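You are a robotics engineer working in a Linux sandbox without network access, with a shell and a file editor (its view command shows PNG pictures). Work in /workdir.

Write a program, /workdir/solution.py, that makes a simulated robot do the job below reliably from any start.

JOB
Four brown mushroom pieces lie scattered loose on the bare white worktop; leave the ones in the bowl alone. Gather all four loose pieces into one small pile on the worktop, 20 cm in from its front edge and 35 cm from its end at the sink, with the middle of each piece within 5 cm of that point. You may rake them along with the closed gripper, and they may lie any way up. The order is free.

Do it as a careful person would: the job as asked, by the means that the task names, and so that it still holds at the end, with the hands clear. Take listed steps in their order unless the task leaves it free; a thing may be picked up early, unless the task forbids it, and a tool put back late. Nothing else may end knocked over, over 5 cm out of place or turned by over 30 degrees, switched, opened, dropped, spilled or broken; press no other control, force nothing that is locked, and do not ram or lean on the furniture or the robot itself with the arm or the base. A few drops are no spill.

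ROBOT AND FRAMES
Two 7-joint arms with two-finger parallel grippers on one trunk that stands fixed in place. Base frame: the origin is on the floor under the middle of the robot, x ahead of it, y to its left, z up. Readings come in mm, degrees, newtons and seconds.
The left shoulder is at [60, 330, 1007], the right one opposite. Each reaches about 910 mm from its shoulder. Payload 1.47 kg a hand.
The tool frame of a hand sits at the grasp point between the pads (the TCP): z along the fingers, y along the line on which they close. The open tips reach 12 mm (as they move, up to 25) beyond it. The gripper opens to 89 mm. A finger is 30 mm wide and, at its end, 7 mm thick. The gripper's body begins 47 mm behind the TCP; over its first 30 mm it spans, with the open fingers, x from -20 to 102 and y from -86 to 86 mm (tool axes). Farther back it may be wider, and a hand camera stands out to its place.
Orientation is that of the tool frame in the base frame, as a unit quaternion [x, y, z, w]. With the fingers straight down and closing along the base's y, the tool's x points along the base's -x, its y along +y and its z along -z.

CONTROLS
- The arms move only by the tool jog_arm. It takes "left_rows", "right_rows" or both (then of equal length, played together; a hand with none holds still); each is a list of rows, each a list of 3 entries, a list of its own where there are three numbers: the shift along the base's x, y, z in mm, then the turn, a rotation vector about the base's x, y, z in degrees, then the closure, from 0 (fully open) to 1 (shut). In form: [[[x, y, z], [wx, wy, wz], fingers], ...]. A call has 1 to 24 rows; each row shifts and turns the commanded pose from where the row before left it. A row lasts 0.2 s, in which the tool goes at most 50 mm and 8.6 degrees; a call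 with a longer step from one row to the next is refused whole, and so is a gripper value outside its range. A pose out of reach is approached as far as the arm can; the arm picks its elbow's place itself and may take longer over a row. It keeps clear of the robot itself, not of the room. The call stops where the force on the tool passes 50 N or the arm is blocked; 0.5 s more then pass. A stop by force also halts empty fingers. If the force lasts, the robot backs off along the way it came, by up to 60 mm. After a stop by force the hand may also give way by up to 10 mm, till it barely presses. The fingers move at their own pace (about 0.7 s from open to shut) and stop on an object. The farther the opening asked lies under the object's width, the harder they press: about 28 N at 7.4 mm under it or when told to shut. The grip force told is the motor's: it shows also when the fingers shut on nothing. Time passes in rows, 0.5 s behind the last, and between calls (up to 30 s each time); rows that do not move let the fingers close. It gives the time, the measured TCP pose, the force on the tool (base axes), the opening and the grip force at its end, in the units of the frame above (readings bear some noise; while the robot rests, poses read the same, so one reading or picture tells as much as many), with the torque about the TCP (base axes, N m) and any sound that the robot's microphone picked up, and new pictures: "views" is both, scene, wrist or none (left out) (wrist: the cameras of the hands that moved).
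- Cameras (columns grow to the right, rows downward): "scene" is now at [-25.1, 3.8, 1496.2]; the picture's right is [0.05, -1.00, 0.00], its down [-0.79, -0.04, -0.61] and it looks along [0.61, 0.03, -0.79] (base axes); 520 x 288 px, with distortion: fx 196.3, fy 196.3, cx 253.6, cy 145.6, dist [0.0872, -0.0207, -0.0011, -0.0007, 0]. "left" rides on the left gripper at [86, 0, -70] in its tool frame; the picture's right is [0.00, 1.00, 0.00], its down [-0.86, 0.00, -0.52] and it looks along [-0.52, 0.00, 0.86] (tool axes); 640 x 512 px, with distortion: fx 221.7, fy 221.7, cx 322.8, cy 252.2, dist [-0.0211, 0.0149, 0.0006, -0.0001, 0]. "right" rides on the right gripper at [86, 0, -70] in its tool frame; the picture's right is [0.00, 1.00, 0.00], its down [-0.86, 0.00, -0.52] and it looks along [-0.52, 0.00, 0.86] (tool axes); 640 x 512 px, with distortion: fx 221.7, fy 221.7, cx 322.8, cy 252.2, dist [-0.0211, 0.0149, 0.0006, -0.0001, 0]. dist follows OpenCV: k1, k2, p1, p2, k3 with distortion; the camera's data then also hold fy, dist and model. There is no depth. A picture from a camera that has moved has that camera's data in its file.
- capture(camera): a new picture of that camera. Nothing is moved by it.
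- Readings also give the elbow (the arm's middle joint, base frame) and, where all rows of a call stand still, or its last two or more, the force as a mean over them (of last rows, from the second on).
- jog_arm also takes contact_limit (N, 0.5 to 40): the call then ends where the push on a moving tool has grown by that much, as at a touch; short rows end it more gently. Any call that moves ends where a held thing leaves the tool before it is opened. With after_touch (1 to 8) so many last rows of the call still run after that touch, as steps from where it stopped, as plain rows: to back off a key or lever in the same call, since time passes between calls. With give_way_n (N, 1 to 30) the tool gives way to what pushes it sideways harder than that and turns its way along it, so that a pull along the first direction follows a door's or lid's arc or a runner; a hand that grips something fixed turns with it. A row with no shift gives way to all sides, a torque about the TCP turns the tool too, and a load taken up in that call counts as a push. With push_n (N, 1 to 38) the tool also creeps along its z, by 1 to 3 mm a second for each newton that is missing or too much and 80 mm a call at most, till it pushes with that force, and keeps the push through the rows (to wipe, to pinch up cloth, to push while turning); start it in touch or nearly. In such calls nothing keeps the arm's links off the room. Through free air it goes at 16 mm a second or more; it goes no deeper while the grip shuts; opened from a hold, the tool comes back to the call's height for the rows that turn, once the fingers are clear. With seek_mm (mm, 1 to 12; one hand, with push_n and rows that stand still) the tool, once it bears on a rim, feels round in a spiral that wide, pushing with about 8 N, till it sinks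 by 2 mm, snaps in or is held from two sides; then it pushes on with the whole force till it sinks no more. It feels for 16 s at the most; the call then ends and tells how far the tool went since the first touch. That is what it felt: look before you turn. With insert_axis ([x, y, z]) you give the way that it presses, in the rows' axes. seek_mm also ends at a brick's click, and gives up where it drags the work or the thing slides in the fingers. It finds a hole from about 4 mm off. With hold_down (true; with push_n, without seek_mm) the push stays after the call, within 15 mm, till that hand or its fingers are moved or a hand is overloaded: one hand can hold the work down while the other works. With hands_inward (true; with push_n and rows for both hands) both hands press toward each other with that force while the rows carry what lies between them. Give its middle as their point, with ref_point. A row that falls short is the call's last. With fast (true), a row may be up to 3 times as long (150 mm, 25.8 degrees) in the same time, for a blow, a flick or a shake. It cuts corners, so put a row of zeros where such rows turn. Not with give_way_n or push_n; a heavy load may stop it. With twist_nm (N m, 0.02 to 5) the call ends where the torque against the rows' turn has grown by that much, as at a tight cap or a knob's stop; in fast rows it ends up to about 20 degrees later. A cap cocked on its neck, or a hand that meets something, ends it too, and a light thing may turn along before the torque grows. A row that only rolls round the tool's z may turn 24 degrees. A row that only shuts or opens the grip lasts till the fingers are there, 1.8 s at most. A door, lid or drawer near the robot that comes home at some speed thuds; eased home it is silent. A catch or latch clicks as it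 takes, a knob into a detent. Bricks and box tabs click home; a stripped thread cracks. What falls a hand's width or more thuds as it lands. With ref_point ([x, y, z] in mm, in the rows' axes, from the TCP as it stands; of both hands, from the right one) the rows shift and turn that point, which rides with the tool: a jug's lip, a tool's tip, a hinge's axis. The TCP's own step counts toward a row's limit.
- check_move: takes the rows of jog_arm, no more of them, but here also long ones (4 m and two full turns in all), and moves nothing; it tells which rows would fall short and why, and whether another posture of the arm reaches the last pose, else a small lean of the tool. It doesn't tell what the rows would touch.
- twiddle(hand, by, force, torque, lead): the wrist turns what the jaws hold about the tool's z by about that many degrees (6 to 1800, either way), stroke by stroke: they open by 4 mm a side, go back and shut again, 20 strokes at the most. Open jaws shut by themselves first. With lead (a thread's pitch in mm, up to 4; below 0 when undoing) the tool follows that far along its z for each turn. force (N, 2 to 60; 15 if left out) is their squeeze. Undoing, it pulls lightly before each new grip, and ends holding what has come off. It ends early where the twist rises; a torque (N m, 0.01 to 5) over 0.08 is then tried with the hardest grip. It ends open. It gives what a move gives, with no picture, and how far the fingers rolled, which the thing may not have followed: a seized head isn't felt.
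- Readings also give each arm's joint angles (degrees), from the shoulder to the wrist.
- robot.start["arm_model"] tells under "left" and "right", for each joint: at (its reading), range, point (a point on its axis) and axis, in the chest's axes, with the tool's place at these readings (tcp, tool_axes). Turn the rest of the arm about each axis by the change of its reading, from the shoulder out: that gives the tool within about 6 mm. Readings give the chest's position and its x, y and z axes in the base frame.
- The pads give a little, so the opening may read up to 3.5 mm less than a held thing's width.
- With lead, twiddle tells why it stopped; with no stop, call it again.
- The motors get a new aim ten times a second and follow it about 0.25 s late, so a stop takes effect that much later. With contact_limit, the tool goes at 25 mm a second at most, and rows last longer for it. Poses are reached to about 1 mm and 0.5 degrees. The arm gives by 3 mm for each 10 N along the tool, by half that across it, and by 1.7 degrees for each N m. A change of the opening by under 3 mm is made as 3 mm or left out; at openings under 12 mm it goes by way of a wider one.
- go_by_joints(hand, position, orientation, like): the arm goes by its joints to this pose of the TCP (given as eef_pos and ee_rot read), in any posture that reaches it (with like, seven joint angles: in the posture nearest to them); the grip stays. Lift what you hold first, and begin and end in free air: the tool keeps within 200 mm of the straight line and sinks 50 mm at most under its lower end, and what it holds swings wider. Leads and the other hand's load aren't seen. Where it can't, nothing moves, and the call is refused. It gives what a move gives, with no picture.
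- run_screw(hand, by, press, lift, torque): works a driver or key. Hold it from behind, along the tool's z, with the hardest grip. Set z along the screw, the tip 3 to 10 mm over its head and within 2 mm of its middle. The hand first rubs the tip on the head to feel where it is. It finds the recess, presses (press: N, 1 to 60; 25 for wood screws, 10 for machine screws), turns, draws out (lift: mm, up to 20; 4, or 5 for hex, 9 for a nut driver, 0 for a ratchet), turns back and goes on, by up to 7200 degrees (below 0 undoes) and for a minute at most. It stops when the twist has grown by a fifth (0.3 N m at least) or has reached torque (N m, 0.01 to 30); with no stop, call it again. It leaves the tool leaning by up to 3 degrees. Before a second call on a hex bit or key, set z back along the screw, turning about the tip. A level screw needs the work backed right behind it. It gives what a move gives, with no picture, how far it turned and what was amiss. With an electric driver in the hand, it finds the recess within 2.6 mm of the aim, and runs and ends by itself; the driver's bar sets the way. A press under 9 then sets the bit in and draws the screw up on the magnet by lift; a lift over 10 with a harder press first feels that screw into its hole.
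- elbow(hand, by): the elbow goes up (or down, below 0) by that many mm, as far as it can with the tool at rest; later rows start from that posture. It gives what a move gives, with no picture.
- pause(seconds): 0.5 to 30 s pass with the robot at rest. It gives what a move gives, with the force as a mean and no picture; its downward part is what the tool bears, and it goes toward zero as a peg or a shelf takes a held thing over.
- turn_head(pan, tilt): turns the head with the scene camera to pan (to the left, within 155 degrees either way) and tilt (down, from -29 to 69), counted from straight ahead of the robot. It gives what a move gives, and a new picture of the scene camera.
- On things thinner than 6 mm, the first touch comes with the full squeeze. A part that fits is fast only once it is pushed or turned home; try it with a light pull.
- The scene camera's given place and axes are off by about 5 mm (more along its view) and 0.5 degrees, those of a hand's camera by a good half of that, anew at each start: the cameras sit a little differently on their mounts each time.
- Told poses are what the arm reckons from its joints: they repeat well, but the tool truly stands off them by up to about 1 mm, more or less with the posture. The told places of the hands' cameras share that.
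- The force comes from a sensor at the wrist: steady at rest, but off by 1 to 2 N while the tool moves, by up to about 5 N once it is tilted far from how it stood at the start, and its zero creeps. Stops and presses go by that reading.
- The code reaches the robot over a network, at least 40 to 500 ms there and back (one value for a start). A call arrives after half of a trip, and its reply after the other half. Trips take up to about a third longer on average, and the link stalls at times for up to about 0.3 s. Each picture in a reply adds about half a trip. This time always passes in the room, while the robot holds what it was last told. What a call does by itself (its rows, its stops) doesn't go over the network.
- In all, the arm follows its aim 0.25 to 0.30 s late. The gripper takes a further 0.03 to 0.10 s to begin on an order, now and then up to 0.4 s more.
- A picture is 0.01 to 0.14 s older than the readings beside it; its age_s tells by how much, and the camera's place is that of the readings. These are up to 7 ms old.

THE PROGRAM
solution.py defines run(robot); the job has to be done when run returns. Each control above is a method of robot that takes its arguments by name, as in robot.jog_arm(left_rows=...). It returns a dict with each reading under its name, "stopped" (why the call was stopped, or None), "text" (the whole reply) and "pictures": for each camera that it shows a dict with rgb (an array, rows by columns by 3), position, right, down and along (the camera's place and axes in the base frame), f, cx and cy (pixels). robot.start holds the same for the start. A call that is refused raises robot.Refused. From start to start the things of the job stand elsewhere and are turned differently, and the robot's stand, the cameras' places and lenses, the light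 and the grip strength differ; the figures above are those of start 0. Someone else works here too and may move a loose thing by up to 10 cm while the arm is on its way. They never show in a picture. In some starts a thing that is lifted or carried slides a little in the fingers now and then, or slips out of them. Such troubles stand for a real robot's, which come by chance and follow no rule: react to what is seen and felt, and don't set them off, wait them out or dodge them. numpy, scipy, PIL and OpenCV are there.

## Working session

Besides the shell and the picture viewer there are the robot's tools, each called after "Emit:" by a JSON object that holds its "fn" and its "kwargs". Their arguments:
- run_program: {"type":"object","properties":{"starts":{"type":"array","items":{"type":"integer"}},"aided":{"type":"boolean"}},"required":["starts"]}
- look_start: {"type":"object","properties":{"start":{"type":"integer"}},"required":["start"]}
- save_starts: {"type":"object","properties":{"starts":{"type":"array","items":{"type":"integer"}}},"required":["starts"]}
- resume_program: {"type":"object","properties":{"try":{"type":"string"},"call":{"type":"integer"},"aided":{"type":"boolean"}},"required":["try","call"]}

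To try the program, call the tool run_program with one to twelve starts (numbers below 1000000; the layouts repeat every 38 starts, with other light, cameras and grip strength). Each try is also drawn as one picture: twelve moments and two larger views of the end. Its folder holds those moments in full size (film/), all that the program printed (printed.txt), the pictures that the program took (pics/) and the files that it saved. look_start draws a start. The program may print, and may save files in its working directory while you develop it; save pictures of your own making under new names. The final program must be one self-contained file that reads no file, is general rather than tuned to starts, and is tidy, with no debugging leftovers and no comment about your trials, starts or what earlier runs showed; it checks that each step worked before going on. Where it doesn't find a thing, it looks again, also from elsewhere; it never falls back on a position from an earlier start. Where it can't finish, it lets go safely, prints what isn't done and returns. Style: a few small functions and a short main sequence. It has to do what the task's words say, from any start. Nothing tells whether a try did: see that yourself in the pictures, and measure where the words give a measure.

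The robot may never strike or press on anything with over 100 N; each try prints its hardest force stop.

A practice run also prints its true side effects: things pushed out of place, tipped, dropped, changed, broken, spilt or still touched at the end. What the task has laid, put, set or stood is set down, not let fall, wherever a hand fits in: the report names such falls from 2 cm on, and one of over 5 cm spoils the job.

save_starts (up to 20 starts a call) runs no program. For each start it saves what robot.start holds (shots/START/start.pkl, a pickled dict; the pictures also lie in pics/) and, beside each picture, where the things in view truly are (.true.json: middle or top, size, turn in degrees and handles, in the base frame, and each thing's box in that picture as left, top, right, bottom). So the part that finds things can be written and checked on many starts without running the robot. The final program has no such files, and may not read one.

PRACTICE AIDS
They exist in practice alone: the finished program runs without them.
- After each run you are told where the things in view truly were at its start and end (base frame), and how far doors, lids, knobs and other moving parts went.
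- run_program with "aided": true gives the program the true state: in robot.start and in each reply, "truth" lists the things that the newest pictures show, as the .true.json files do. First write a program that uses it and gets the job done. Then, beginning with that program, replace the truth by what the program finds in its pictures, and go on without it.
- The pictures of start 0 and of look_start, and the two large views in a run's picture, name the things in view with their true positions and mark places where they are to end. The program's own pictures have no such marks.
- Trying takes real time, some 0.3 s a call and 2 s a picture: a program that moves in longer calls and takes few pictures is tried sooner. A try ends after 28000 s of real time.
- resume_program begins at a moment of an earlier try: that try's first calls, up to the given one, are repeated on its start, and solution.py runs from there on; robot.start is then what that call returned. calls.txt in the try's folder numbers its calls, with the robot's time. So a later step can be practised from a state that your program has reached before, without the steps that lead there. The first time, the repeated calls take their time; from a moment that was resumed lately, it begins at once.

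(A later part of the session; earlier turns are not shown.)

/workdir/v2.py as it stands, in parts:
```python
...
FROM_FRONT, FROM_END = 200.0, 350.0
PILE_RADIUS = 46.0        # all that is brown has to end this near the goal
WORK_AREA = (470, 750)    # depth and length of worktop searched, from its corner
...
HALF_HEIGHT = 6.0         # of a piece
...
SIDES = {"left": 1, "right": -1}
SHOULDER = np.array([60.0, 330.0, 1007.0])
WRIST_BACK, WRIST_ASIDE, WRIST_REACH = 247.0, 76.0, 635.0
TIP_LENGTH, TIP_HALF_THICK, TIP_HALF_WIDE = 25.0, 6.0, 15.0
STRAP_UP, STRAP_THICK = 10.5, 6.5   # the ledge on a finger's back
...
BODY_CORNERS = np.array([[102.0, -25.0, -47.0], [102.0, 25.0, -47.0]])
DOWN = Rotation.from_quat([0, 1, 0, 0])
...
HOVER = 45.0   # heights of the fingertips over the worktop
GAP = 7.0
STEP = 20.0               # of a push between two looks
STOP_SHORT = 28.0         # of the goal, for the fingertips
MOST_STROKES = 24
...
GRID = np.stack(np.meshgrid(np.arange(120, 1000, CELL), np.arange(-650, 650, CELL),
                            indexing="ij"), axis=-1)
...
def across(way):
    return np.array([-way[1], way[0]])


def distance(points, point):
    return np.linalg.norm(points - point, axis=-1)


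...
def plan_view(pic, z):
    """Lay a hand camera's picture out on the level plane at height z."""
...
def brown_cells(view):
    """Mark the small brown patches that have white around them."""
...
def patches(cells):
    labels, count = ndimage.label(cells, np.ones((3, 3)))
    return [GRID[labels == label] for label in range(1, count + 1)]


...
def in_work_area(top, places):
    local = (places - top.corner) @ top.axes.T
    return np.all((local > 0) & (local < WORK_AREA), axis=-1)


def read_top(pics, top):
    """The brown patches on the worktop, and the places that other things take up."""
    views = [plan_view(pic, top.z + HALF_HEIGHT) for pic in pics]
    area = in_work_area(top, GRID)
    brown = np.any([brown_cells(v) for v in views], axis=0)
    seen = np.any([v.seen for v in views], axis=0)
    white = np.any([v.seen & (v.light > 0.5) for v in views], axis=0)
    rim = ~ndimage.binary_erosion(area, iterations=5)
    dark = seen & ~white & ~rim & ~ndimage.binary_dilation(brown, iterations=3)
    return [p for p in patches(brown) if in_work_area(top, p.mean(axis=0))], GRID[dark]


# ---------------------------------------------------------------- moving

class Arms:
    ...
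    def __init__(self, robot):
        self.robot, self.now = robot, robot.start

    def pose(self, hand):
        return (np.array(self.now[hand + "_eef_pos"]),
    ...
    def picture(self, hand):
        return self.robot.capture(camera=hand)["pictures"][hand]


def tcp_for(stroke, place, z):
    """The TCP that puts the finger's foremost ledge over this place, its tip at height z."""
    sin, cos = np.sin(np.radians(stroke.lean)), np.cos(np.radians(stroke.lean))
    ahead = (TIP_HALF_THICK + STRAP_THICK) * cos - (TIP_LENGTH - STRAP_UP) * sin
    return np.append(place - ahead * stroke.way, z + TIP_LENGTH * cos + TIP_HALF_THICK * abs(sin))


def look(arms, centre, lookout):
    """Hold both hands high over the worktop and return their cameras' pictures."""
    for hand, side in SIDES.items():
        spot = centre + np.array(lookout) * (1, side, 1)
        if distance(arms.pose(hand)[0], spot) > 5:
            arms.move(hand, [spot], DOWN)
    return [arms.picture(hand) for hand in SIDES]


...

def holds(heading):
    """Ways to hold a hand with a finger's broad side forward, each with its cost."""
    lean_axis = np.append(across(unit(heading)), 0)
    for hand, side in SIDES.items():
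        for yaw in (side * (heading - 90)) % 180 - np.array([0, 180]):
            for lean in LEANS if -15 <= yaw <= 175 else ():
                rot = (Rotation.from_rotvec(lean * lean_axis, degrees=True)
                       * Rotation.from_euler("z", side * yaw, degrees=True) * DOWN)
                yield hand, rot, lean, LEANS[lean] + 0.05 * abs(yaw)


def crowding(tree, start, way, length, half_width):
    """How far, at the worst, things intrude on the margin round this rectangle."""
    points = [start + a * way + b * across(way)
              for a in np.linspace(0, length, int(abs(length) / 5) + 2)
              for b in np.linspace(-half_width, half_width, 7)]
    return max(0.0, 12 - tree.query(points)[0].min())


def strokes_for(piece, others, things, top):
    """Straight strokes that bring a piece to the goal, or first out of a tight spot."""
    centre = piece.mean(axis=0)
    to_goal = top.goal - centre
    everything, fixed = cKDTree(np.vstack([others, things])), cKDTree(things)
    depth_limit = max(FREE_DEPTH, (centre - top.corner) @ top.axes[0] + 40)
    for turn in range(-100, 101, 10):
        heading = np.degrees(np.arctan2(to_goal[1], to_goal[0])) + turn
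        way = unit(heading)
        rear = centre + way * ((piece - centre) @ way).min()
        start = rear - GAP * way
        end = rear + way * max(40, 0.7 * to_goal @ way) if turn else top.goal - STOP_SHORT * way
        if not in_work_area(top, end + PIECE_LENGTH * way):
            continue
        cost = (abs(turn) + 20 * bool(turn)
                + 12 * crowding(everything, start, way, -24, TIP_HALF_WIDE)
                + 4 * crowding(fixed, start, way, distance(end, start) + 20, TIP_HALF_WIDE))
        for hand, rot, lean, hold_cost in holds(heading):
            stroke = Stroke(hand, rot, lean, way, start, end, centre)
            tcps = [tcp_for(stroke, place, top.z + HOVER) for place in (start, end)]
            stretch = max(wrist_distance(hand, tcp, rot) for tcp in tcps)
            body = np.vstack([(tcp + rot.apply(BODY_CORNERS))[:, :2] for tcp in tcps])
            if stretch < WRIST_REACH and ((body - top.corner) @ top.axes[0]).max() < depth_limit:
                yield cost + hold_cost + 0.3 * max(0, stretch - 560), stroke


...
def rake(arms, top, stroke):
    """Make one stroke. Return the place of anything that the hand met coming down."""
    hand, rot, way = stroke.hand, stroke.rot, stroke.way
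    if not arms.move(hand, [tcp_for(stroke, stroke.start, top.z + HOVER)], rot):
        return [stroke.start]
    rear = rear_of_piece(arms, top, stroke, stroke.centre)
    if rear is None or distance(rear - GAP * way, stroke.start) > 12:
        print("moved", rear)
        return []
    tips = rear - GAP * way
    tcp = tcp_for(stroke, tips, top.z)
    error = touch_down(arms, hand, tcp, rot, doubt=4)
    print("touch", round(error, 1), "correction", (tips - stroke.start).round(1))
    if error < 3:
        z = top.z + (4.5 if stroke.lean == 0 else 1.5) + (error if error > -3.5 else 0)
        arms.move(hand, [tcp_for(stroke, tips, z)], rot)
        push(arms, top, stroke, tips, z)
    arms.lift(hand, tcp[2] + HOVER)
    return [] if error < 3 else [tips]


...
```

View /workdir/pics/a.png

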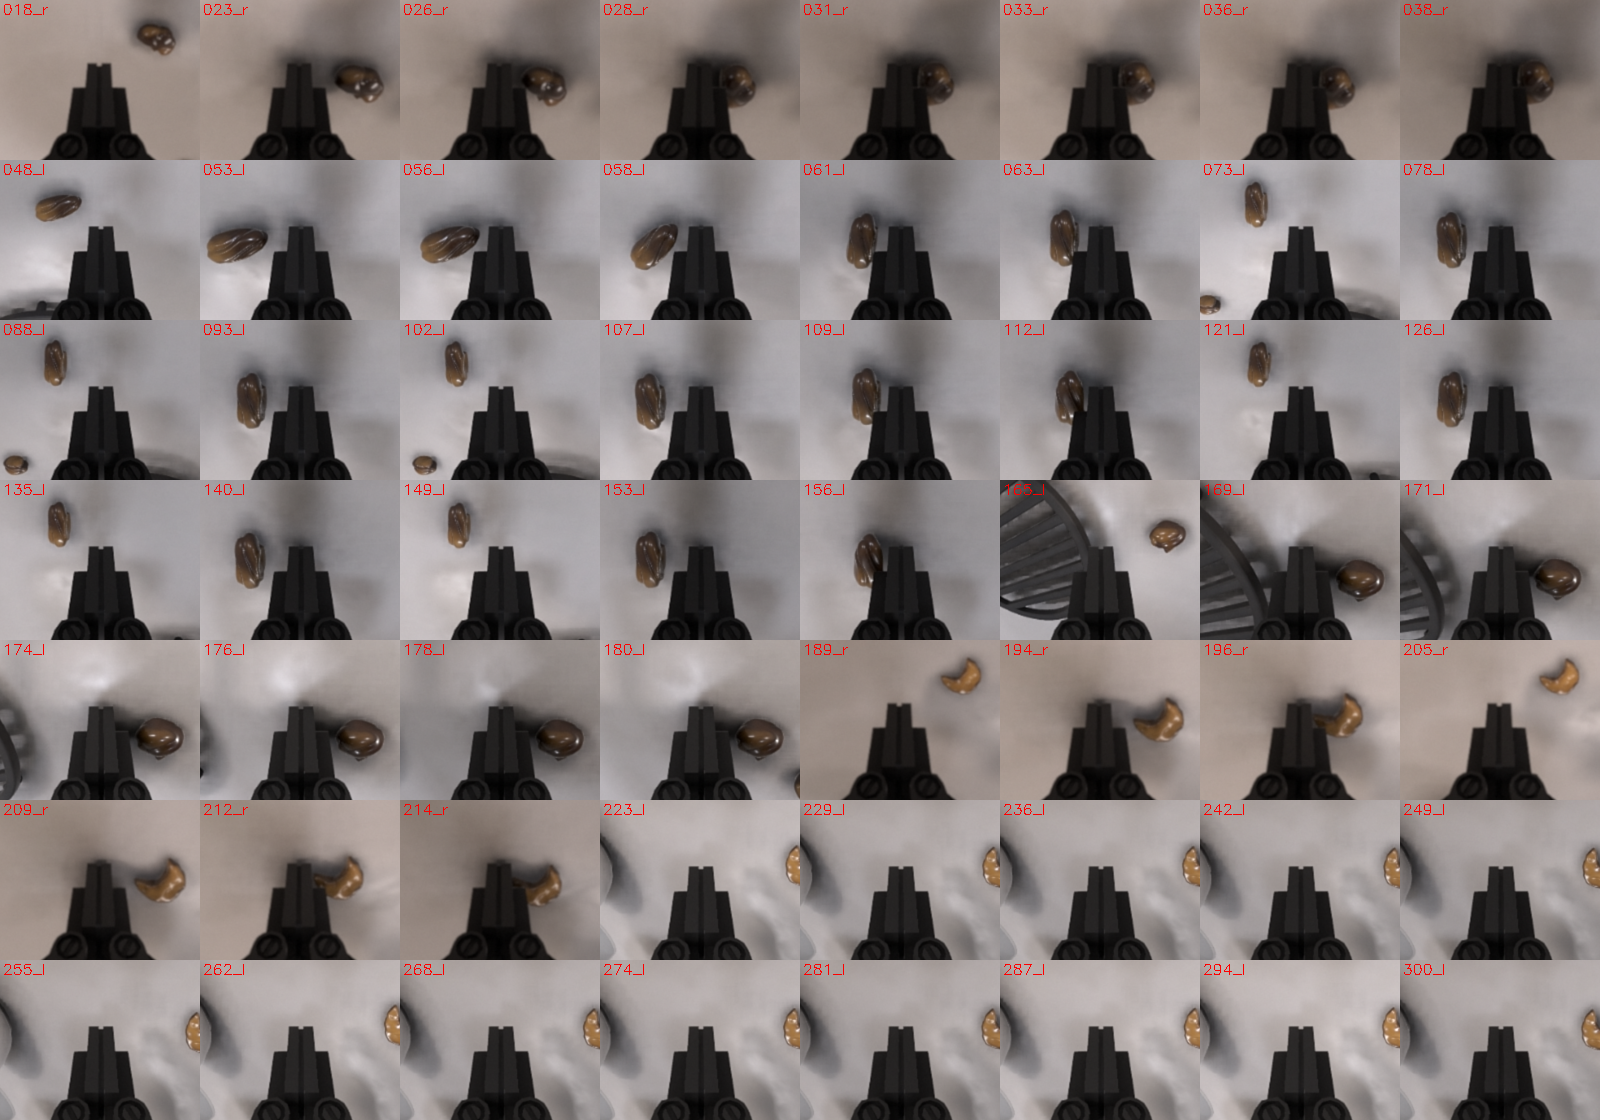

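```bash
cd /workdir; python - <<'E'
s=open('v2.py').read()
a=s.index('TIP_LENGTH, TIP_HALF'); b=s.index('DOWN = ')
s=s[:a]+'''TIP_LENGTH = 25.0
PADS = np.array([[x, y, z] for x, z in ((15, 20), (10, 25), (-10, 25), (-15, 20))
                 for y in (-6, 6)], float)      # the shut pads' corners, in tool axes
BODY = np.array([[102.0, -25.0, -47.0], [102.0, 25.0, -47.0]])   # the camera's side
'''+s[b:]
s=s.replace('STEP = 20.0 ','STEP = 16.0 ').replace('STOP_SHORT = 28.0','STOP_SHORT = 24.0').replace('PILE_RADIUS = 46.0','PILE_RADIUS = 44.0')
s=s.replace('GAP = 7.0','GAP = 7.0\nSKIM = 1.5')
a=s.index('def tcp_for'); b=s.index('def look(')
s=s[:a]+'''def tcp_for(stroke, place, z):
    """The TCP that puts the pads' leading side at this place, their tip at height z."""
    pads, side = stroke.rot.apply(PADS), across(stroke.way)
    nose = (pads[:, :2] @ stroke.way).max() * stroke.way + (pads[:2, :2] @ side).mean() * side
    return np.append(place - nose, z - pads[:, 2].min())


'''+s[b:]
a=s.index('def read_top'); b=s.index('# ---------------------------------------------------------------- moving')
s=s[:a]+'''def best_brown(views):
    """Brown cells of several views, each heap taken from the camera that sees it best."""
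    masks = [brown_cells(view) for view in views]
    heaps, count = ndimage.label(ndimage.binary_dilation(np.any(masks, axis=0), iterations=3))
    brown = np.zeros(heaps.shape, bool)
    for heap in (heaps == label for label in range(1, count + 1)):
        ranks = [(not mask[heap].any(), not view.seen[heap].all(),
                  distance(GRID[heap].mean(axis=0), view.eye[:2]))
                 for view, mask in zip(views, masks)]
        brown |= heap & masks[ranks.index(min(ranks))]
    return brown


def read_top(pics, top):
    """The brown patches on the worktop, and the places that other things take up."""
    views = [plan_view(pic, top.z + HALF_HEIGHT) for pic in pics]
    brown = best_brown(views)
    seen = np.any([v.seen for v in views], axis=0)
    white = np.any([v.seen & (v.light > 0.5) for v in views], axis=0)
    inner = ndimage.binary_erosion(in_work_area(top, GRID), iterations=6)
    dark = seen & ~white & inner & ~ndimage.binary_dilation(brown, iterations=4)
    return [p for p in patches(brown) if in_work_area(top, p.mean(axis=0))], GRID[dark]


def sideways_error(pic):
    """How far a hand camera sits right of its told place, judged by the shut pads."""
    top, left = int(pic["cy"] + 0.16 * pic["fy"]), int(pic["cx"]) - 24
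    profile = pic["rgb"][top:top + 6, left:left + 49].mean(axis=(0, 2))
    dark = np.flatnonzero(profile < (profile.min() + profile.max()) / 2)
    if not (20 <= len(dark) <= 30 and np.ptp(dark) < 30 and profile[[0, -1]].min() > 2 * profile.min()):
        return None
    return (pic["cx"] - left - dark.mean()) / pic["f"] * 108


'''+s[b:]
s=s.replace('''        self.robot, self.now = robot, robot.start
''','''        self.robot, self.now = robot, robot.start
        self.camera_error = {}
''')
s=s.replace('''        return self.robot.capture(camera=hand)["pictures"][hand]
''','''        pic = dict(self.robot.capture(camera=hand)["pictures"][hand])
        if self.camera_error.get(hand) is None:
            self.camera_error[hand] = sideways_error(pic)
            print("camera", hand, self.camera_error[hand])
        pic["position"] = pic["position"] + (self.camera_error[hand] or 0) * pic["right"]
        return pic
''')
a=s.index('def holds'); b=s.index('def crowding')
s=s[:a]+'''def holds(heading, place):
    """Ways to hold a hand with the pads' edge and the camera forward, each with its cost."""
    for hand, side in SIDES.items():
        yaw = (side * (heading - 180) + 15) % 360 - 15
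        inward = SHOULDER[:2] * (1, side) - place
        axis = np.append(across(inward), 0) / distance(inward, 0)
        for lean in (0, 10, 20, 30) if yaw <= 175 else ():
            rot = (Rotation.from_rotvec(lean * axis, degrees=True)
                   * Rotation.from_euler("z", side * yaw, degrees=True) * DOWN)
            yield hand, rot, lean, 0.03 * lean ** 2


'''+s[b:]
s=s.replace('crowding(everything, start, way, -24, TIP_HALF_WIDE)','crowding(everything, start, way, -30, 10)')
s=s.replace('distance(end, start) + 20, TIP_HALF_WIDE)','distance(end, start) + 20, 12)')
s=s.replace('in holds(heading):','in holds(heading, start):')
s=s.replace('''            body = np.vstack([(tcp + rot.apply(BODY_CORNERS))[:, :2] for tcp in tcps])
            if stretch < WRIST_REACH and ((body - top.corner) @ top.axes[0]).max() < depth_limit:''','''            body = np.vstack([tcp + rot.apply(BODY) for tcp in tcps])
            if (stretch < WRIST_REACH and body[:, 2].min() > top.z + HOVER + 28
                    and ((body[:, :2] - top.corner) @ top.axes[0]).max() < depth_limit):''')
s=s.replace('stroke.start) > 12','stroke.start) > 20')
s=s.replace('(4.5 if stroke.lean == 0 else 1.5)','SKIM')
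open('v3.py','w').write(s); open('solution.py','w').write(s)
E
cat > cal.py <<'E'
import sys,glob,json,cv2,numpy as np,solution as S
def load(f):
    p=json.load(open(f[:-4]+'.json')); p={k:(np.array(v) if isinstance(v,list) else v) for k,v in p.items()}
    p['rgb']=cv2.imread(f)[...,::-1].copy(); return p
if __name__=='__main__':
  for r in sys.argv[1:]:
    for h in ('left','right'):
        print(r,h,[None if e is None else round(e,1) for e in [S.sideways_error(load(f)) for f in sorted(glob.glob(f'{r}/pics/*{h}.png'))[:22]]])
E
python cal.py runs/007_start* runs/005_start0 | sed 's/np.float64//g'
```

```text
runs/007_start13 left [None, None, None, None, (-0.1), (-0.1), None, None, None, None, None, None, None, None, (0.9), (-0.1), None, None, (-0.1), None, (0.4), (-0.1)]
runs/007_start13 right [None, (-1.8), (-1.8), (-1.8), None, None, None, None, None, None, None, None, None, None, (-1.8), (-1.8), (-1.8), (-1.8), (-1.8), (-1.8), (-1.8), (-1.8)]
runs/007_start3 left [None, (0.1), (0.1), (0.1), (-0.1), (0.1), None, None, None, None, (0.1), (-0.1), (0.1), None, (-0.1), (0.1), (-0.1), (-0.1), (0.1), None, None, (0.1)]
runs/007_start3 right [None, (1.1), (1.1), (1.1), (0.9), None, None, None, None, None, None, (1.1), (1.1), (1.1), (1.1), (1.1), (1.1), (1.1), (1.1), (1.1), (1.1), (1.1)]
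runs/007_start8 left [None, (-2.5), (-2.5), (-2.5), (-2.5), None, None, None, None, None, None, None, None, None, (-2.8), (-2.8), (-2.8), None, None, None, None, None]
runs/007_start8 right [None, (1.9), (2.1), (2.1), (1.9), None, None, None, None, None, None, None, None, None, (2.1), (2.1), (2.1), (2.1)]
runs/005_start0 left [None, None, None, None, (-0.1), None, None, None, None, None, None, None, None, (-0.1), None, None, None, None, (-0.1), None, None, None]
runs/005_start0 right [None, (-1.8), (-1.8), (-1.8), None, None, None, (-2.5), (-1.8), None, None, (-1.8), (-1.8), (-1.8), (-1.8), None, None, (-1.8), (-1.8), (-1.8), None, None]
```

Emit:
{"fn": "run_program", "kwargs": {"starts": [8,3,13]}}

```text
start 8: the program ran to its end; ended at 228 s after 158 calls; force stops 0; side effects: none; picture: runs/008_start8/film.png
truly, at the start (base frame, mm): mushroom piece middle [449.0, 153.0, 856.0], turned 51.0 degrees; right worktop top [625.0, -38.0, 850.0], turned -97.0 degrees; mushroom piece middle [391.0, -197.0, 856.0], turned -179.0 degrees; mushroom piece middle [650.0, 69.0, 856.0], turned -94.0 degrees; mushroom piece middle [615.0, -203.0, 855.0], turned -138.0 degrees; trivet middle [656.0, 190.0, 859.0], turned -97.0 degrees; rice bowl middle [810.0, -261.0, 877.0], turned -97.0 degrees
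truly, at the end (base frame, mm): mushroom piece middle [494.0, -35.0, 856.0], turned -23.0 degrees; right worktop top [625.0, -38.0, 850.0], turned -97.0 degrees; mushroom piece middle [490.0, -55.0, 856.0], turned 174.0 degrees; mushroom piece middle [516.0, -32.0, 856.0], turned -49.0 degrees; mushroom piece middle [518.0, -54.0, 855.0], turned -172.0 degrees; trivet middle [656.0, 190.0, 859.0], turned -97.0 degrees
truly, parts that move: right food cupboard door turns from 0 (shut) to 108 (open) degrees: 0 at the start, 0 to 0 on the way, 0 at the end; right ring key slides from 0 (shut) to 2 (open) mm: -0 at the start, -0 to -0 on the way, -0 at the end; left food cupboard door turns from 0 (shut) to 108 (open) degrees: 0 at the start, 0 to 0 on the way, 0 at the end
 0.0, 0.0] 875.1
   push lean 0 gap 5.3 offset 0.8 left 18 [0.2, 0.4, -0.1] 875.7
survey [([491.0, -42.0], 255, 30), ([610.0, -206.0], 154, 211), ([643.0, 68.0], 87, 189)] True
option 0 right [ 610. -206.] [-0.55  0.83] [ 623. -224.] [516. -63.] [-0.55  0.83  0.  ] lean 0 True
touch 1.1 correction [3. 4.]
   push lean 0 gap 5.3 offset 0.4 left 192 [-0.2, 0.0, 0.0] 876.7
   push lean 0 gap 3.2 offset -0.8 left 176 [-0.3, -0.1, 0.0] 877.3
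   push lean 0 gap 2.2 offset -1.2 left 160 [-0.3, 0.3, 0.2] 877.1
   push lean 0 gap 3.4 offset -1.8 left 144 [-0.6, 0.0, -0.2] 877.5
   push lean 0 gap 1.2 offset -1.3 left 128 [-0.4, -0.1, -0.2] 876.4
   push lean 0 gap 1.9 offset -1.2 left 112 [-0.1, 0.0, -0.4] 878.3
   push lean 0 gap 2.5 offset -1.7 left 96 [-0.5, 0.2, -0.2] 876.1
   push lean 0 gap 2.6 offset -1.8 left 80 [-0.2, 0.2, 0.0] 877.7
   push lean 0 gap 2.1 offset -1.4 left 64 [-0.2, 0.0, -0.3] 877.3
   push lean 0 gap 3.3 offset -1.9 left 48 [-0.3, -0.2, 0.1] 877.1
   push lean 0 gap 2.3 offset -2.4 left 32 [-0.3, -0.1, -0.2] 877.5
   push lean 0 gap 2.4 offset -2.9 left 16 [-0.3, -0.1, 0.0] 876.9
survey [([503.0, -54.0], 208, 29), ([498.0, -27.0], 100, 26), ([644.0, 68.0], 88, 190)] True
option 55 left [644.  68.] [-0.99 -0.14] [661.  70.] [546.  54.] [-0.98 -0.14 -0.15] lean 10 True
touch -0.7 correction [2.1 1. ]
   push lean 10 gap 3.3 offset 0.1 left 118 [0.0, 0.2, 0.0] 876.4
   push lean 10 gap 5.7 offset 1.9 left 102 [0.3, 0.3, -0.1] 877.6
   push lean 10 gap 5.8 offset 0.5 left 86 [0.4, 0.1, -0.1] 876.8
   push lean 10 gap 4.0 offset 0.2 left 70 [0.4, 0.5, 0.2] 876.6
   push lean 10 gap 6.1 offset 0.7 left 54 [0.0, 0.0, -0.1] 877.7
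   push lean 10 gap 4.2 offset 0.2 left 38 [-0.1, 0.3, -0.3] 876.7
   push lean 10 gap 4.6 offset 0.7 left 22 [0.3, -0.1, 0.2] 877.5
survey [([503.0, -55.0], 204, 29), ([498.0, -27.0], 99, 25), ([533.0, 50.0], 82, 108)] True
option 0 left [533.  50.] [-0.31 -0.95] [538.  67.] [510. -20.] [-0.31 -0.95  0.  ] lean 0 True
touch -0.7 correction [4.8 0.4]
   push lean 0 gap 5.1 offset -0.2 left 93 [0.5, 0.5, 0.0] 874.7
   push lean 0 gap 6.8 offset 0.7 left 77 [0.6, 0.3, 0.0] 875.8
   push lean 0 gap 7.3 offset 1.1 left 61 [0.5, 0.0, -0.2] 875.7
   push lean 0 gap 6.4 offset 0.7 left 45 [0.5, 0.3, -0.1] 875.2
   push lean 0 gap 6.9 offset 1.9 left 29 [0.5, 0.2, -0.1] 875.5
   push lean 0 gap 7.3 offset 0.7 left 13 [0.7, 0.0, 0.0] 875.6
survey [([503.0, -47.0], 424, 32)] True
Done: the four pieces lie in one pile at the goal.

start 3: the program ran to its end; ended at 219 s after 154 calls; force stops 0; side effects: none; picture: runs/008_start3/film.png
truly, at the start (base frame, mm): mushroom piece middle [473.0, 186.0, 856.0], turned 134.0 degrees; right worktop top [675.0, 10.0, 850.0], turned -87.0 degrees; mushroom piece middle [500.0, -154.0, 856.0], turned 27.0 degrees; mushroom piece middle [630.0, 102.0, 856.0], turned -71.0 degrees; mushroom piece middle [683.0, -169.0, 855.0], turned -37.0 degrees; trivet middle [669.0, 240.0, 859.0], turned -87.0 degrees
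truly, at the end (base frame, mm): mushroom piece middle [545.0, -2.0, 856.0], turned -139.0 degrees; right worktop top [675.0, 10.0, 850.0], turned -87.0 degrees; mushroom piece middle [545.0, -30.0, 856.0], turned -23.0 degrees; mushroom piece middle [569.0, -3.0, 856.0], turned -31.0 degrees; mushroom piece middle [569.0, -26.0, 855.0], turned -90.0 degrees; trivet middle [669.0, 240.0, 859.0], turned -87.0 degrees
truly, parts that move: left food cupboard door turns from 0 (shut) to 108 (open) degrees: 0 at the start, 0 to 0 on the way, 0 at the end; right food cupboard door turns from 0 (shut) to 108 (open) degrees: 0 at the start, 0 to 0 on the way, 0 at the end; right ring key slides from 0 (shut) to 2 (open) mm: -0 at the start, -0 to -0 on the way, -0 at the end
6.] [571. -35.] [-0.63  0.77 -0.08] lean 10 True
touch 0.2 correction [-7.5 10.4]
   push lean 10 gap 5.7 offset -0.2 left 196 [-0.1, 0.4, -0.1] 876.9
   push lean 10 gap 2.5 offset -2.5 left 180 [0.1, 0.5, 0.1] 877.6
   push lean 10 gap 0.9 offset -0.1 left 164 [0.1, 0.5, 0.1] 877.3
   push lean 10 gap 3.3 offset -1.2 left 148 [0.2, 0.3, 0.3] 877.4
   push lean 10 gap 1.6 offset -1.0 left 132 [-0.1, 0.4, -0.1] 877.2
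   push lean 10 gap -0.3 offset -0.7 left 116 [0.1, 0.2, 0.1] 877.4
   push lean 10 gap -0.7 offset -0.3 left 100 [0.0, 0.6, -0.1] 877.2
   push lean 10 gap -1.0 offset -0.8 left 84 [-0.3, 0.6, 0.1] 877.5
   push lean 10 gap 1.4 offset -0.9 left 68 [0.1, 0.3, 0.4] 877.1
   push lean 10 gap -0.3 offset -1.2 left 52 [0.0, 0.7, 0.2] 877.3
   push lean 10 gap -0.6 offset -1.4 left 36 [0.0, 0.5, 0.2] 877.5
   push lean 10 gap -2.3 offset 0.4 left 20 [-0.1, 0.4, 0.4] 876.6
survey [([481.0, 179.0], 59, 220), ([555.0, -21.0], 331, 33)] True
option 115 left [481. 179.] [-0.63 -0.78] [490. 190.] [440. 128.] [-0.63 -0.78  0.  ] lean 0 True
touch -0.1 correction [-4.5  8. ]
   push lean 0 gap 3.6 offset -0.2 left 84 [0.5, 0.1, 0.0] 875.6
   push lean 0 gap -0.8 offset -2.2 left 68 [0.2, 0.0, 0.1] 875.8
   push lean 0 gap -1.2 offset -2.3 left 52 [-0.2, 0.5, -0.6] 875.3
   push lean 0 gap 0.2 offset -2.7 left 36 [0.2, -0.1, 0.0] 876.1
   push lean 0 gap -0.1 offset -3.2 left 20 [0.1, -0.1, 0.0] 875.6
survey [([434.0, 124.0], 90, 203), ([555.0, -21.0], 332, 33)] True
option 0 left [434. 124.] [ 0.65 -0.76] [418. 142.] [540.   1.] [ 0.65 -0.76  0.  ] lean 0 True
touch 0.1 correction [-4.4  3.7]
   push lean 0 gap 5.5 offset -0.3 left 191 [0.2, 0.0, 0.1] 875.2
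   push lean 0 gap 3.6 offset 0.7 left 175 [0.3, 0.1, 0.0] 876.6
   push lean 0 gap 1.9 offset 1.0 left 159 [0.3, 0.1, 0.0] 875.4
   push lean 0 gap 1.5 offset 1.8 left 143 [0.3, 0.0, 0.2] 875.8
   push lean 0 gap -0.4 offset 2.0 left 127 [0.1, 0.2, -0.2] 875.6
   push lean 0 gap -1.2 offset 1.8 left 111 [0.3, 0.2, -0.1] 875.8
   push lean 0 gap -2.9 offset 1.1 left 95 [0.3, 0.0, -0.1] 875.6
   push lean 0 gap -1.7 offset 1.7 left 79 [0.2, 0.2, 0.0] 876.0
   push lean 0 gap -2.5 offset 1.3 left 63 [0.3, 0.0, -0.1] 876.1
   push lean 0 gap -4.0 offset 1.7 left 47 [0.5, 0.0, 0.1] 875.3
   push lean 0 gap -3.1 offset 1.7 left 31 [0.1, 0.0, -0.2] 875.6
   push lean 0 gap -0.9 offset 3.2 left 15 [0.5, -0.3, 0.1] 875.9
survey [([553.0, -16.0], 441, 33)] True
Done: the four pieces lie in one pile at the goal.

start 13: the program ran to its end; ended at 248 s after 156 calls; force stops 0; side effects: none; picture: runs/008_start13/film.png
truly, at the start (base frame, mm): mushroom piece middle [446.0, 226.0, 856.0], turned 156.0 degrees; right worktop top [669.0, 98.0, 850.0], turned -84.0 degrees; mushroom piece middle [490.0, -120.0, 856.0], turned -114.0 degrees; mushroom piece middle [610.0, 199.0, 856.0], turned 23.0 degrees; mushroom piece middle [660.0, -82.0, 855.0], turned 45.0 degrees; trivet middle [649.0, 328.0, 859.0], turned -84.0 degrees
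truly, at the end (base frame, mm): mushroom piece middle [543.0, 65.0, 856.0], turned -174.0 degrees; right worktop top [669.0, 98.0, 850.0], turned -84.0 degrees; mushroom piece middle [539.0, 47.0, 856.0], turned -179.0 degrees; mushroom piece middle [556.0, 83.0, 856.0], turned 2.0 degrees; mushroom piece middle [565.0, 52.0, 855.0], turned 45.0 degrees; trivet middle [649.0, 328.0, 859.0], turned -84.0 degrees
truly, parts that move: right food cupboard door turns from 0 (shut) to 108 (open) degrees: 0 at the start, 0 to 0 on the way, 0 at the end; right ring key slides from 0 (shut) to 2 (open) mm: -0 at the start, -0 to -0 on the way, -0 at the end; left food cupboard door turns from 0 (shut) to 108 (open) degrees: 0 at the start, 0 to 0 on the way, 0 at the end
set -0.7 left 70 [-0.1, 0.1, 0.1] 876.2
   push lean 0 gap 3.4 offset -2.3 left 54 [0.4, -0.1, 0.0] 875.1
   push lean 0 gap 3.8 offset -2.3 left 38 [0.3, 0.0, 0.1] 874.9
   push lean 0 gap 4.3 offset -2.0 left 22 [0.3, 0.1, 0.0] 876.4
survey [([544.0, 86.0], 123, 32), ([549.0, 58.0], 112, 22), ([606.0, 201.0], 70, 152), ([656.0, -77.0], 115, 188)] True
option 3 right [656. -77.] [-0.58  0.81] [667. -92.] [568.  47.] [-0.58  0.82 -0.04] lean 10 True
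touch -0.5 correction [ 5.  -7.3]
   push lean 10 gap 7.0 offset -0.2 left 179 [0.1, 0.2, 0.1] 875.9
   push lean 10 gap 3.8 offset -0.0 left 163 [0.0, 0.2, 0.3] 876.6
   push lean 10 gap 3.4 offset -0.0 left 147 [0.2, 0.2, 0.2] 876.1
   push lean 10 gap 4.6 offset 0.2 left 131 [0.2, 0.3, 0.2] 876.0
   push lean 10 gap 4.1 offset 0.5 left 115 [0.2, 0.1, 0.1] 876.9
   push lean 10 gap 2.6 offset 0.4 left 99 [0.3, 0.0, 0.2] 876.7
   push lean 10 gap 3.8 offset 0.3 left 83 [0.3, 0.3, 0.3] 875.5
   push lean 10 gap 5.0 offset 0.4 left 67 [0.1, 0.0, 0.0] 876.4
   push lean 10 gap 3.4 offset 0.6 left 51 [0.2, -0.1, 0.4] 876.1
   push lean 10 gap 4.6 offset 0.5 left 35 [0.4, 0.0, 0.3] 876.5
   push lean 10 gap 5.8 offset 2.7 left 19 [0.4, 0.1, 0.4] 876.7
survey [([548.0, 71.0], 352, 32), ([607.0, 201.0], 69, 152)] True
option 70 left [607. 201.] [-0.95 -0.32] [623. 206.] [554. 183.] [-0.95 -0.32  0.  ] lean 0 True
touch 0.0 correction [ 1.8 -1.3]
   push lean 0 gap 7.0 offset 0.1 left 73 [-0.1, 0.0, -0.4] 875.4
   push lean 0 gap 7.4 offset -1.1 left 57 [-0.1, -0.1, -0.1] 876.3
   push lean 0 gap 7.9 offset -1.1 left 41 [0.3, -0.1, -0.2] 875.4
   push lean 0 gap 8.3 offset -0.3 left 25 [-0.1, -0.1, -0.1] 875.5
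   push lean 0 gap 7.5 offset -0.3 left 9 [0.2, -0.3, -0.1] 875.8
survey [([548.0, 71.0], 351, 32), ([545.0, 183.0], 64, 125)] True
option 0 left [545. 183.] [ 0.07 -1.  ] [544. 197.] [552.  90.] [ 0.07 -1.    0.  ] lean 0 True
touch 0.4 correction [ 0.2 -2.1]
   push lean 0 gap 7.0 offset -0.0 left 106 [0.1, -0.1, -0.4] 875.6
   push lean 0 gap 7.3 offset 1.3 left 90 [-0.2, -0.2, -0.3] 876.6
   push lean 0 gap 7.4 offset 0.7 left 74 [-0.1, 0.1, -0.3] 875.8
   push lean 0 gap 7.3 offset -0.1 left 58 [-0.1, -0.3, -0.2] 875.7
   push lean 0 gap 7.4 offset 0.7 left 42 [-0.1, -0.2, -0.5] 876.1
   push lean 0 gap 7.4 offset -1.3 left 26 [-0.2, -0.2, -0.2] 876.0
   push lean 0 gap 5.6 offset -1.5 left 10 [-0.1, -0.2, -0.2] 876.7
survey [([554.0, 57.0], 425, 36)] True
Done: the four pieces lie in one pile at the goal.
```

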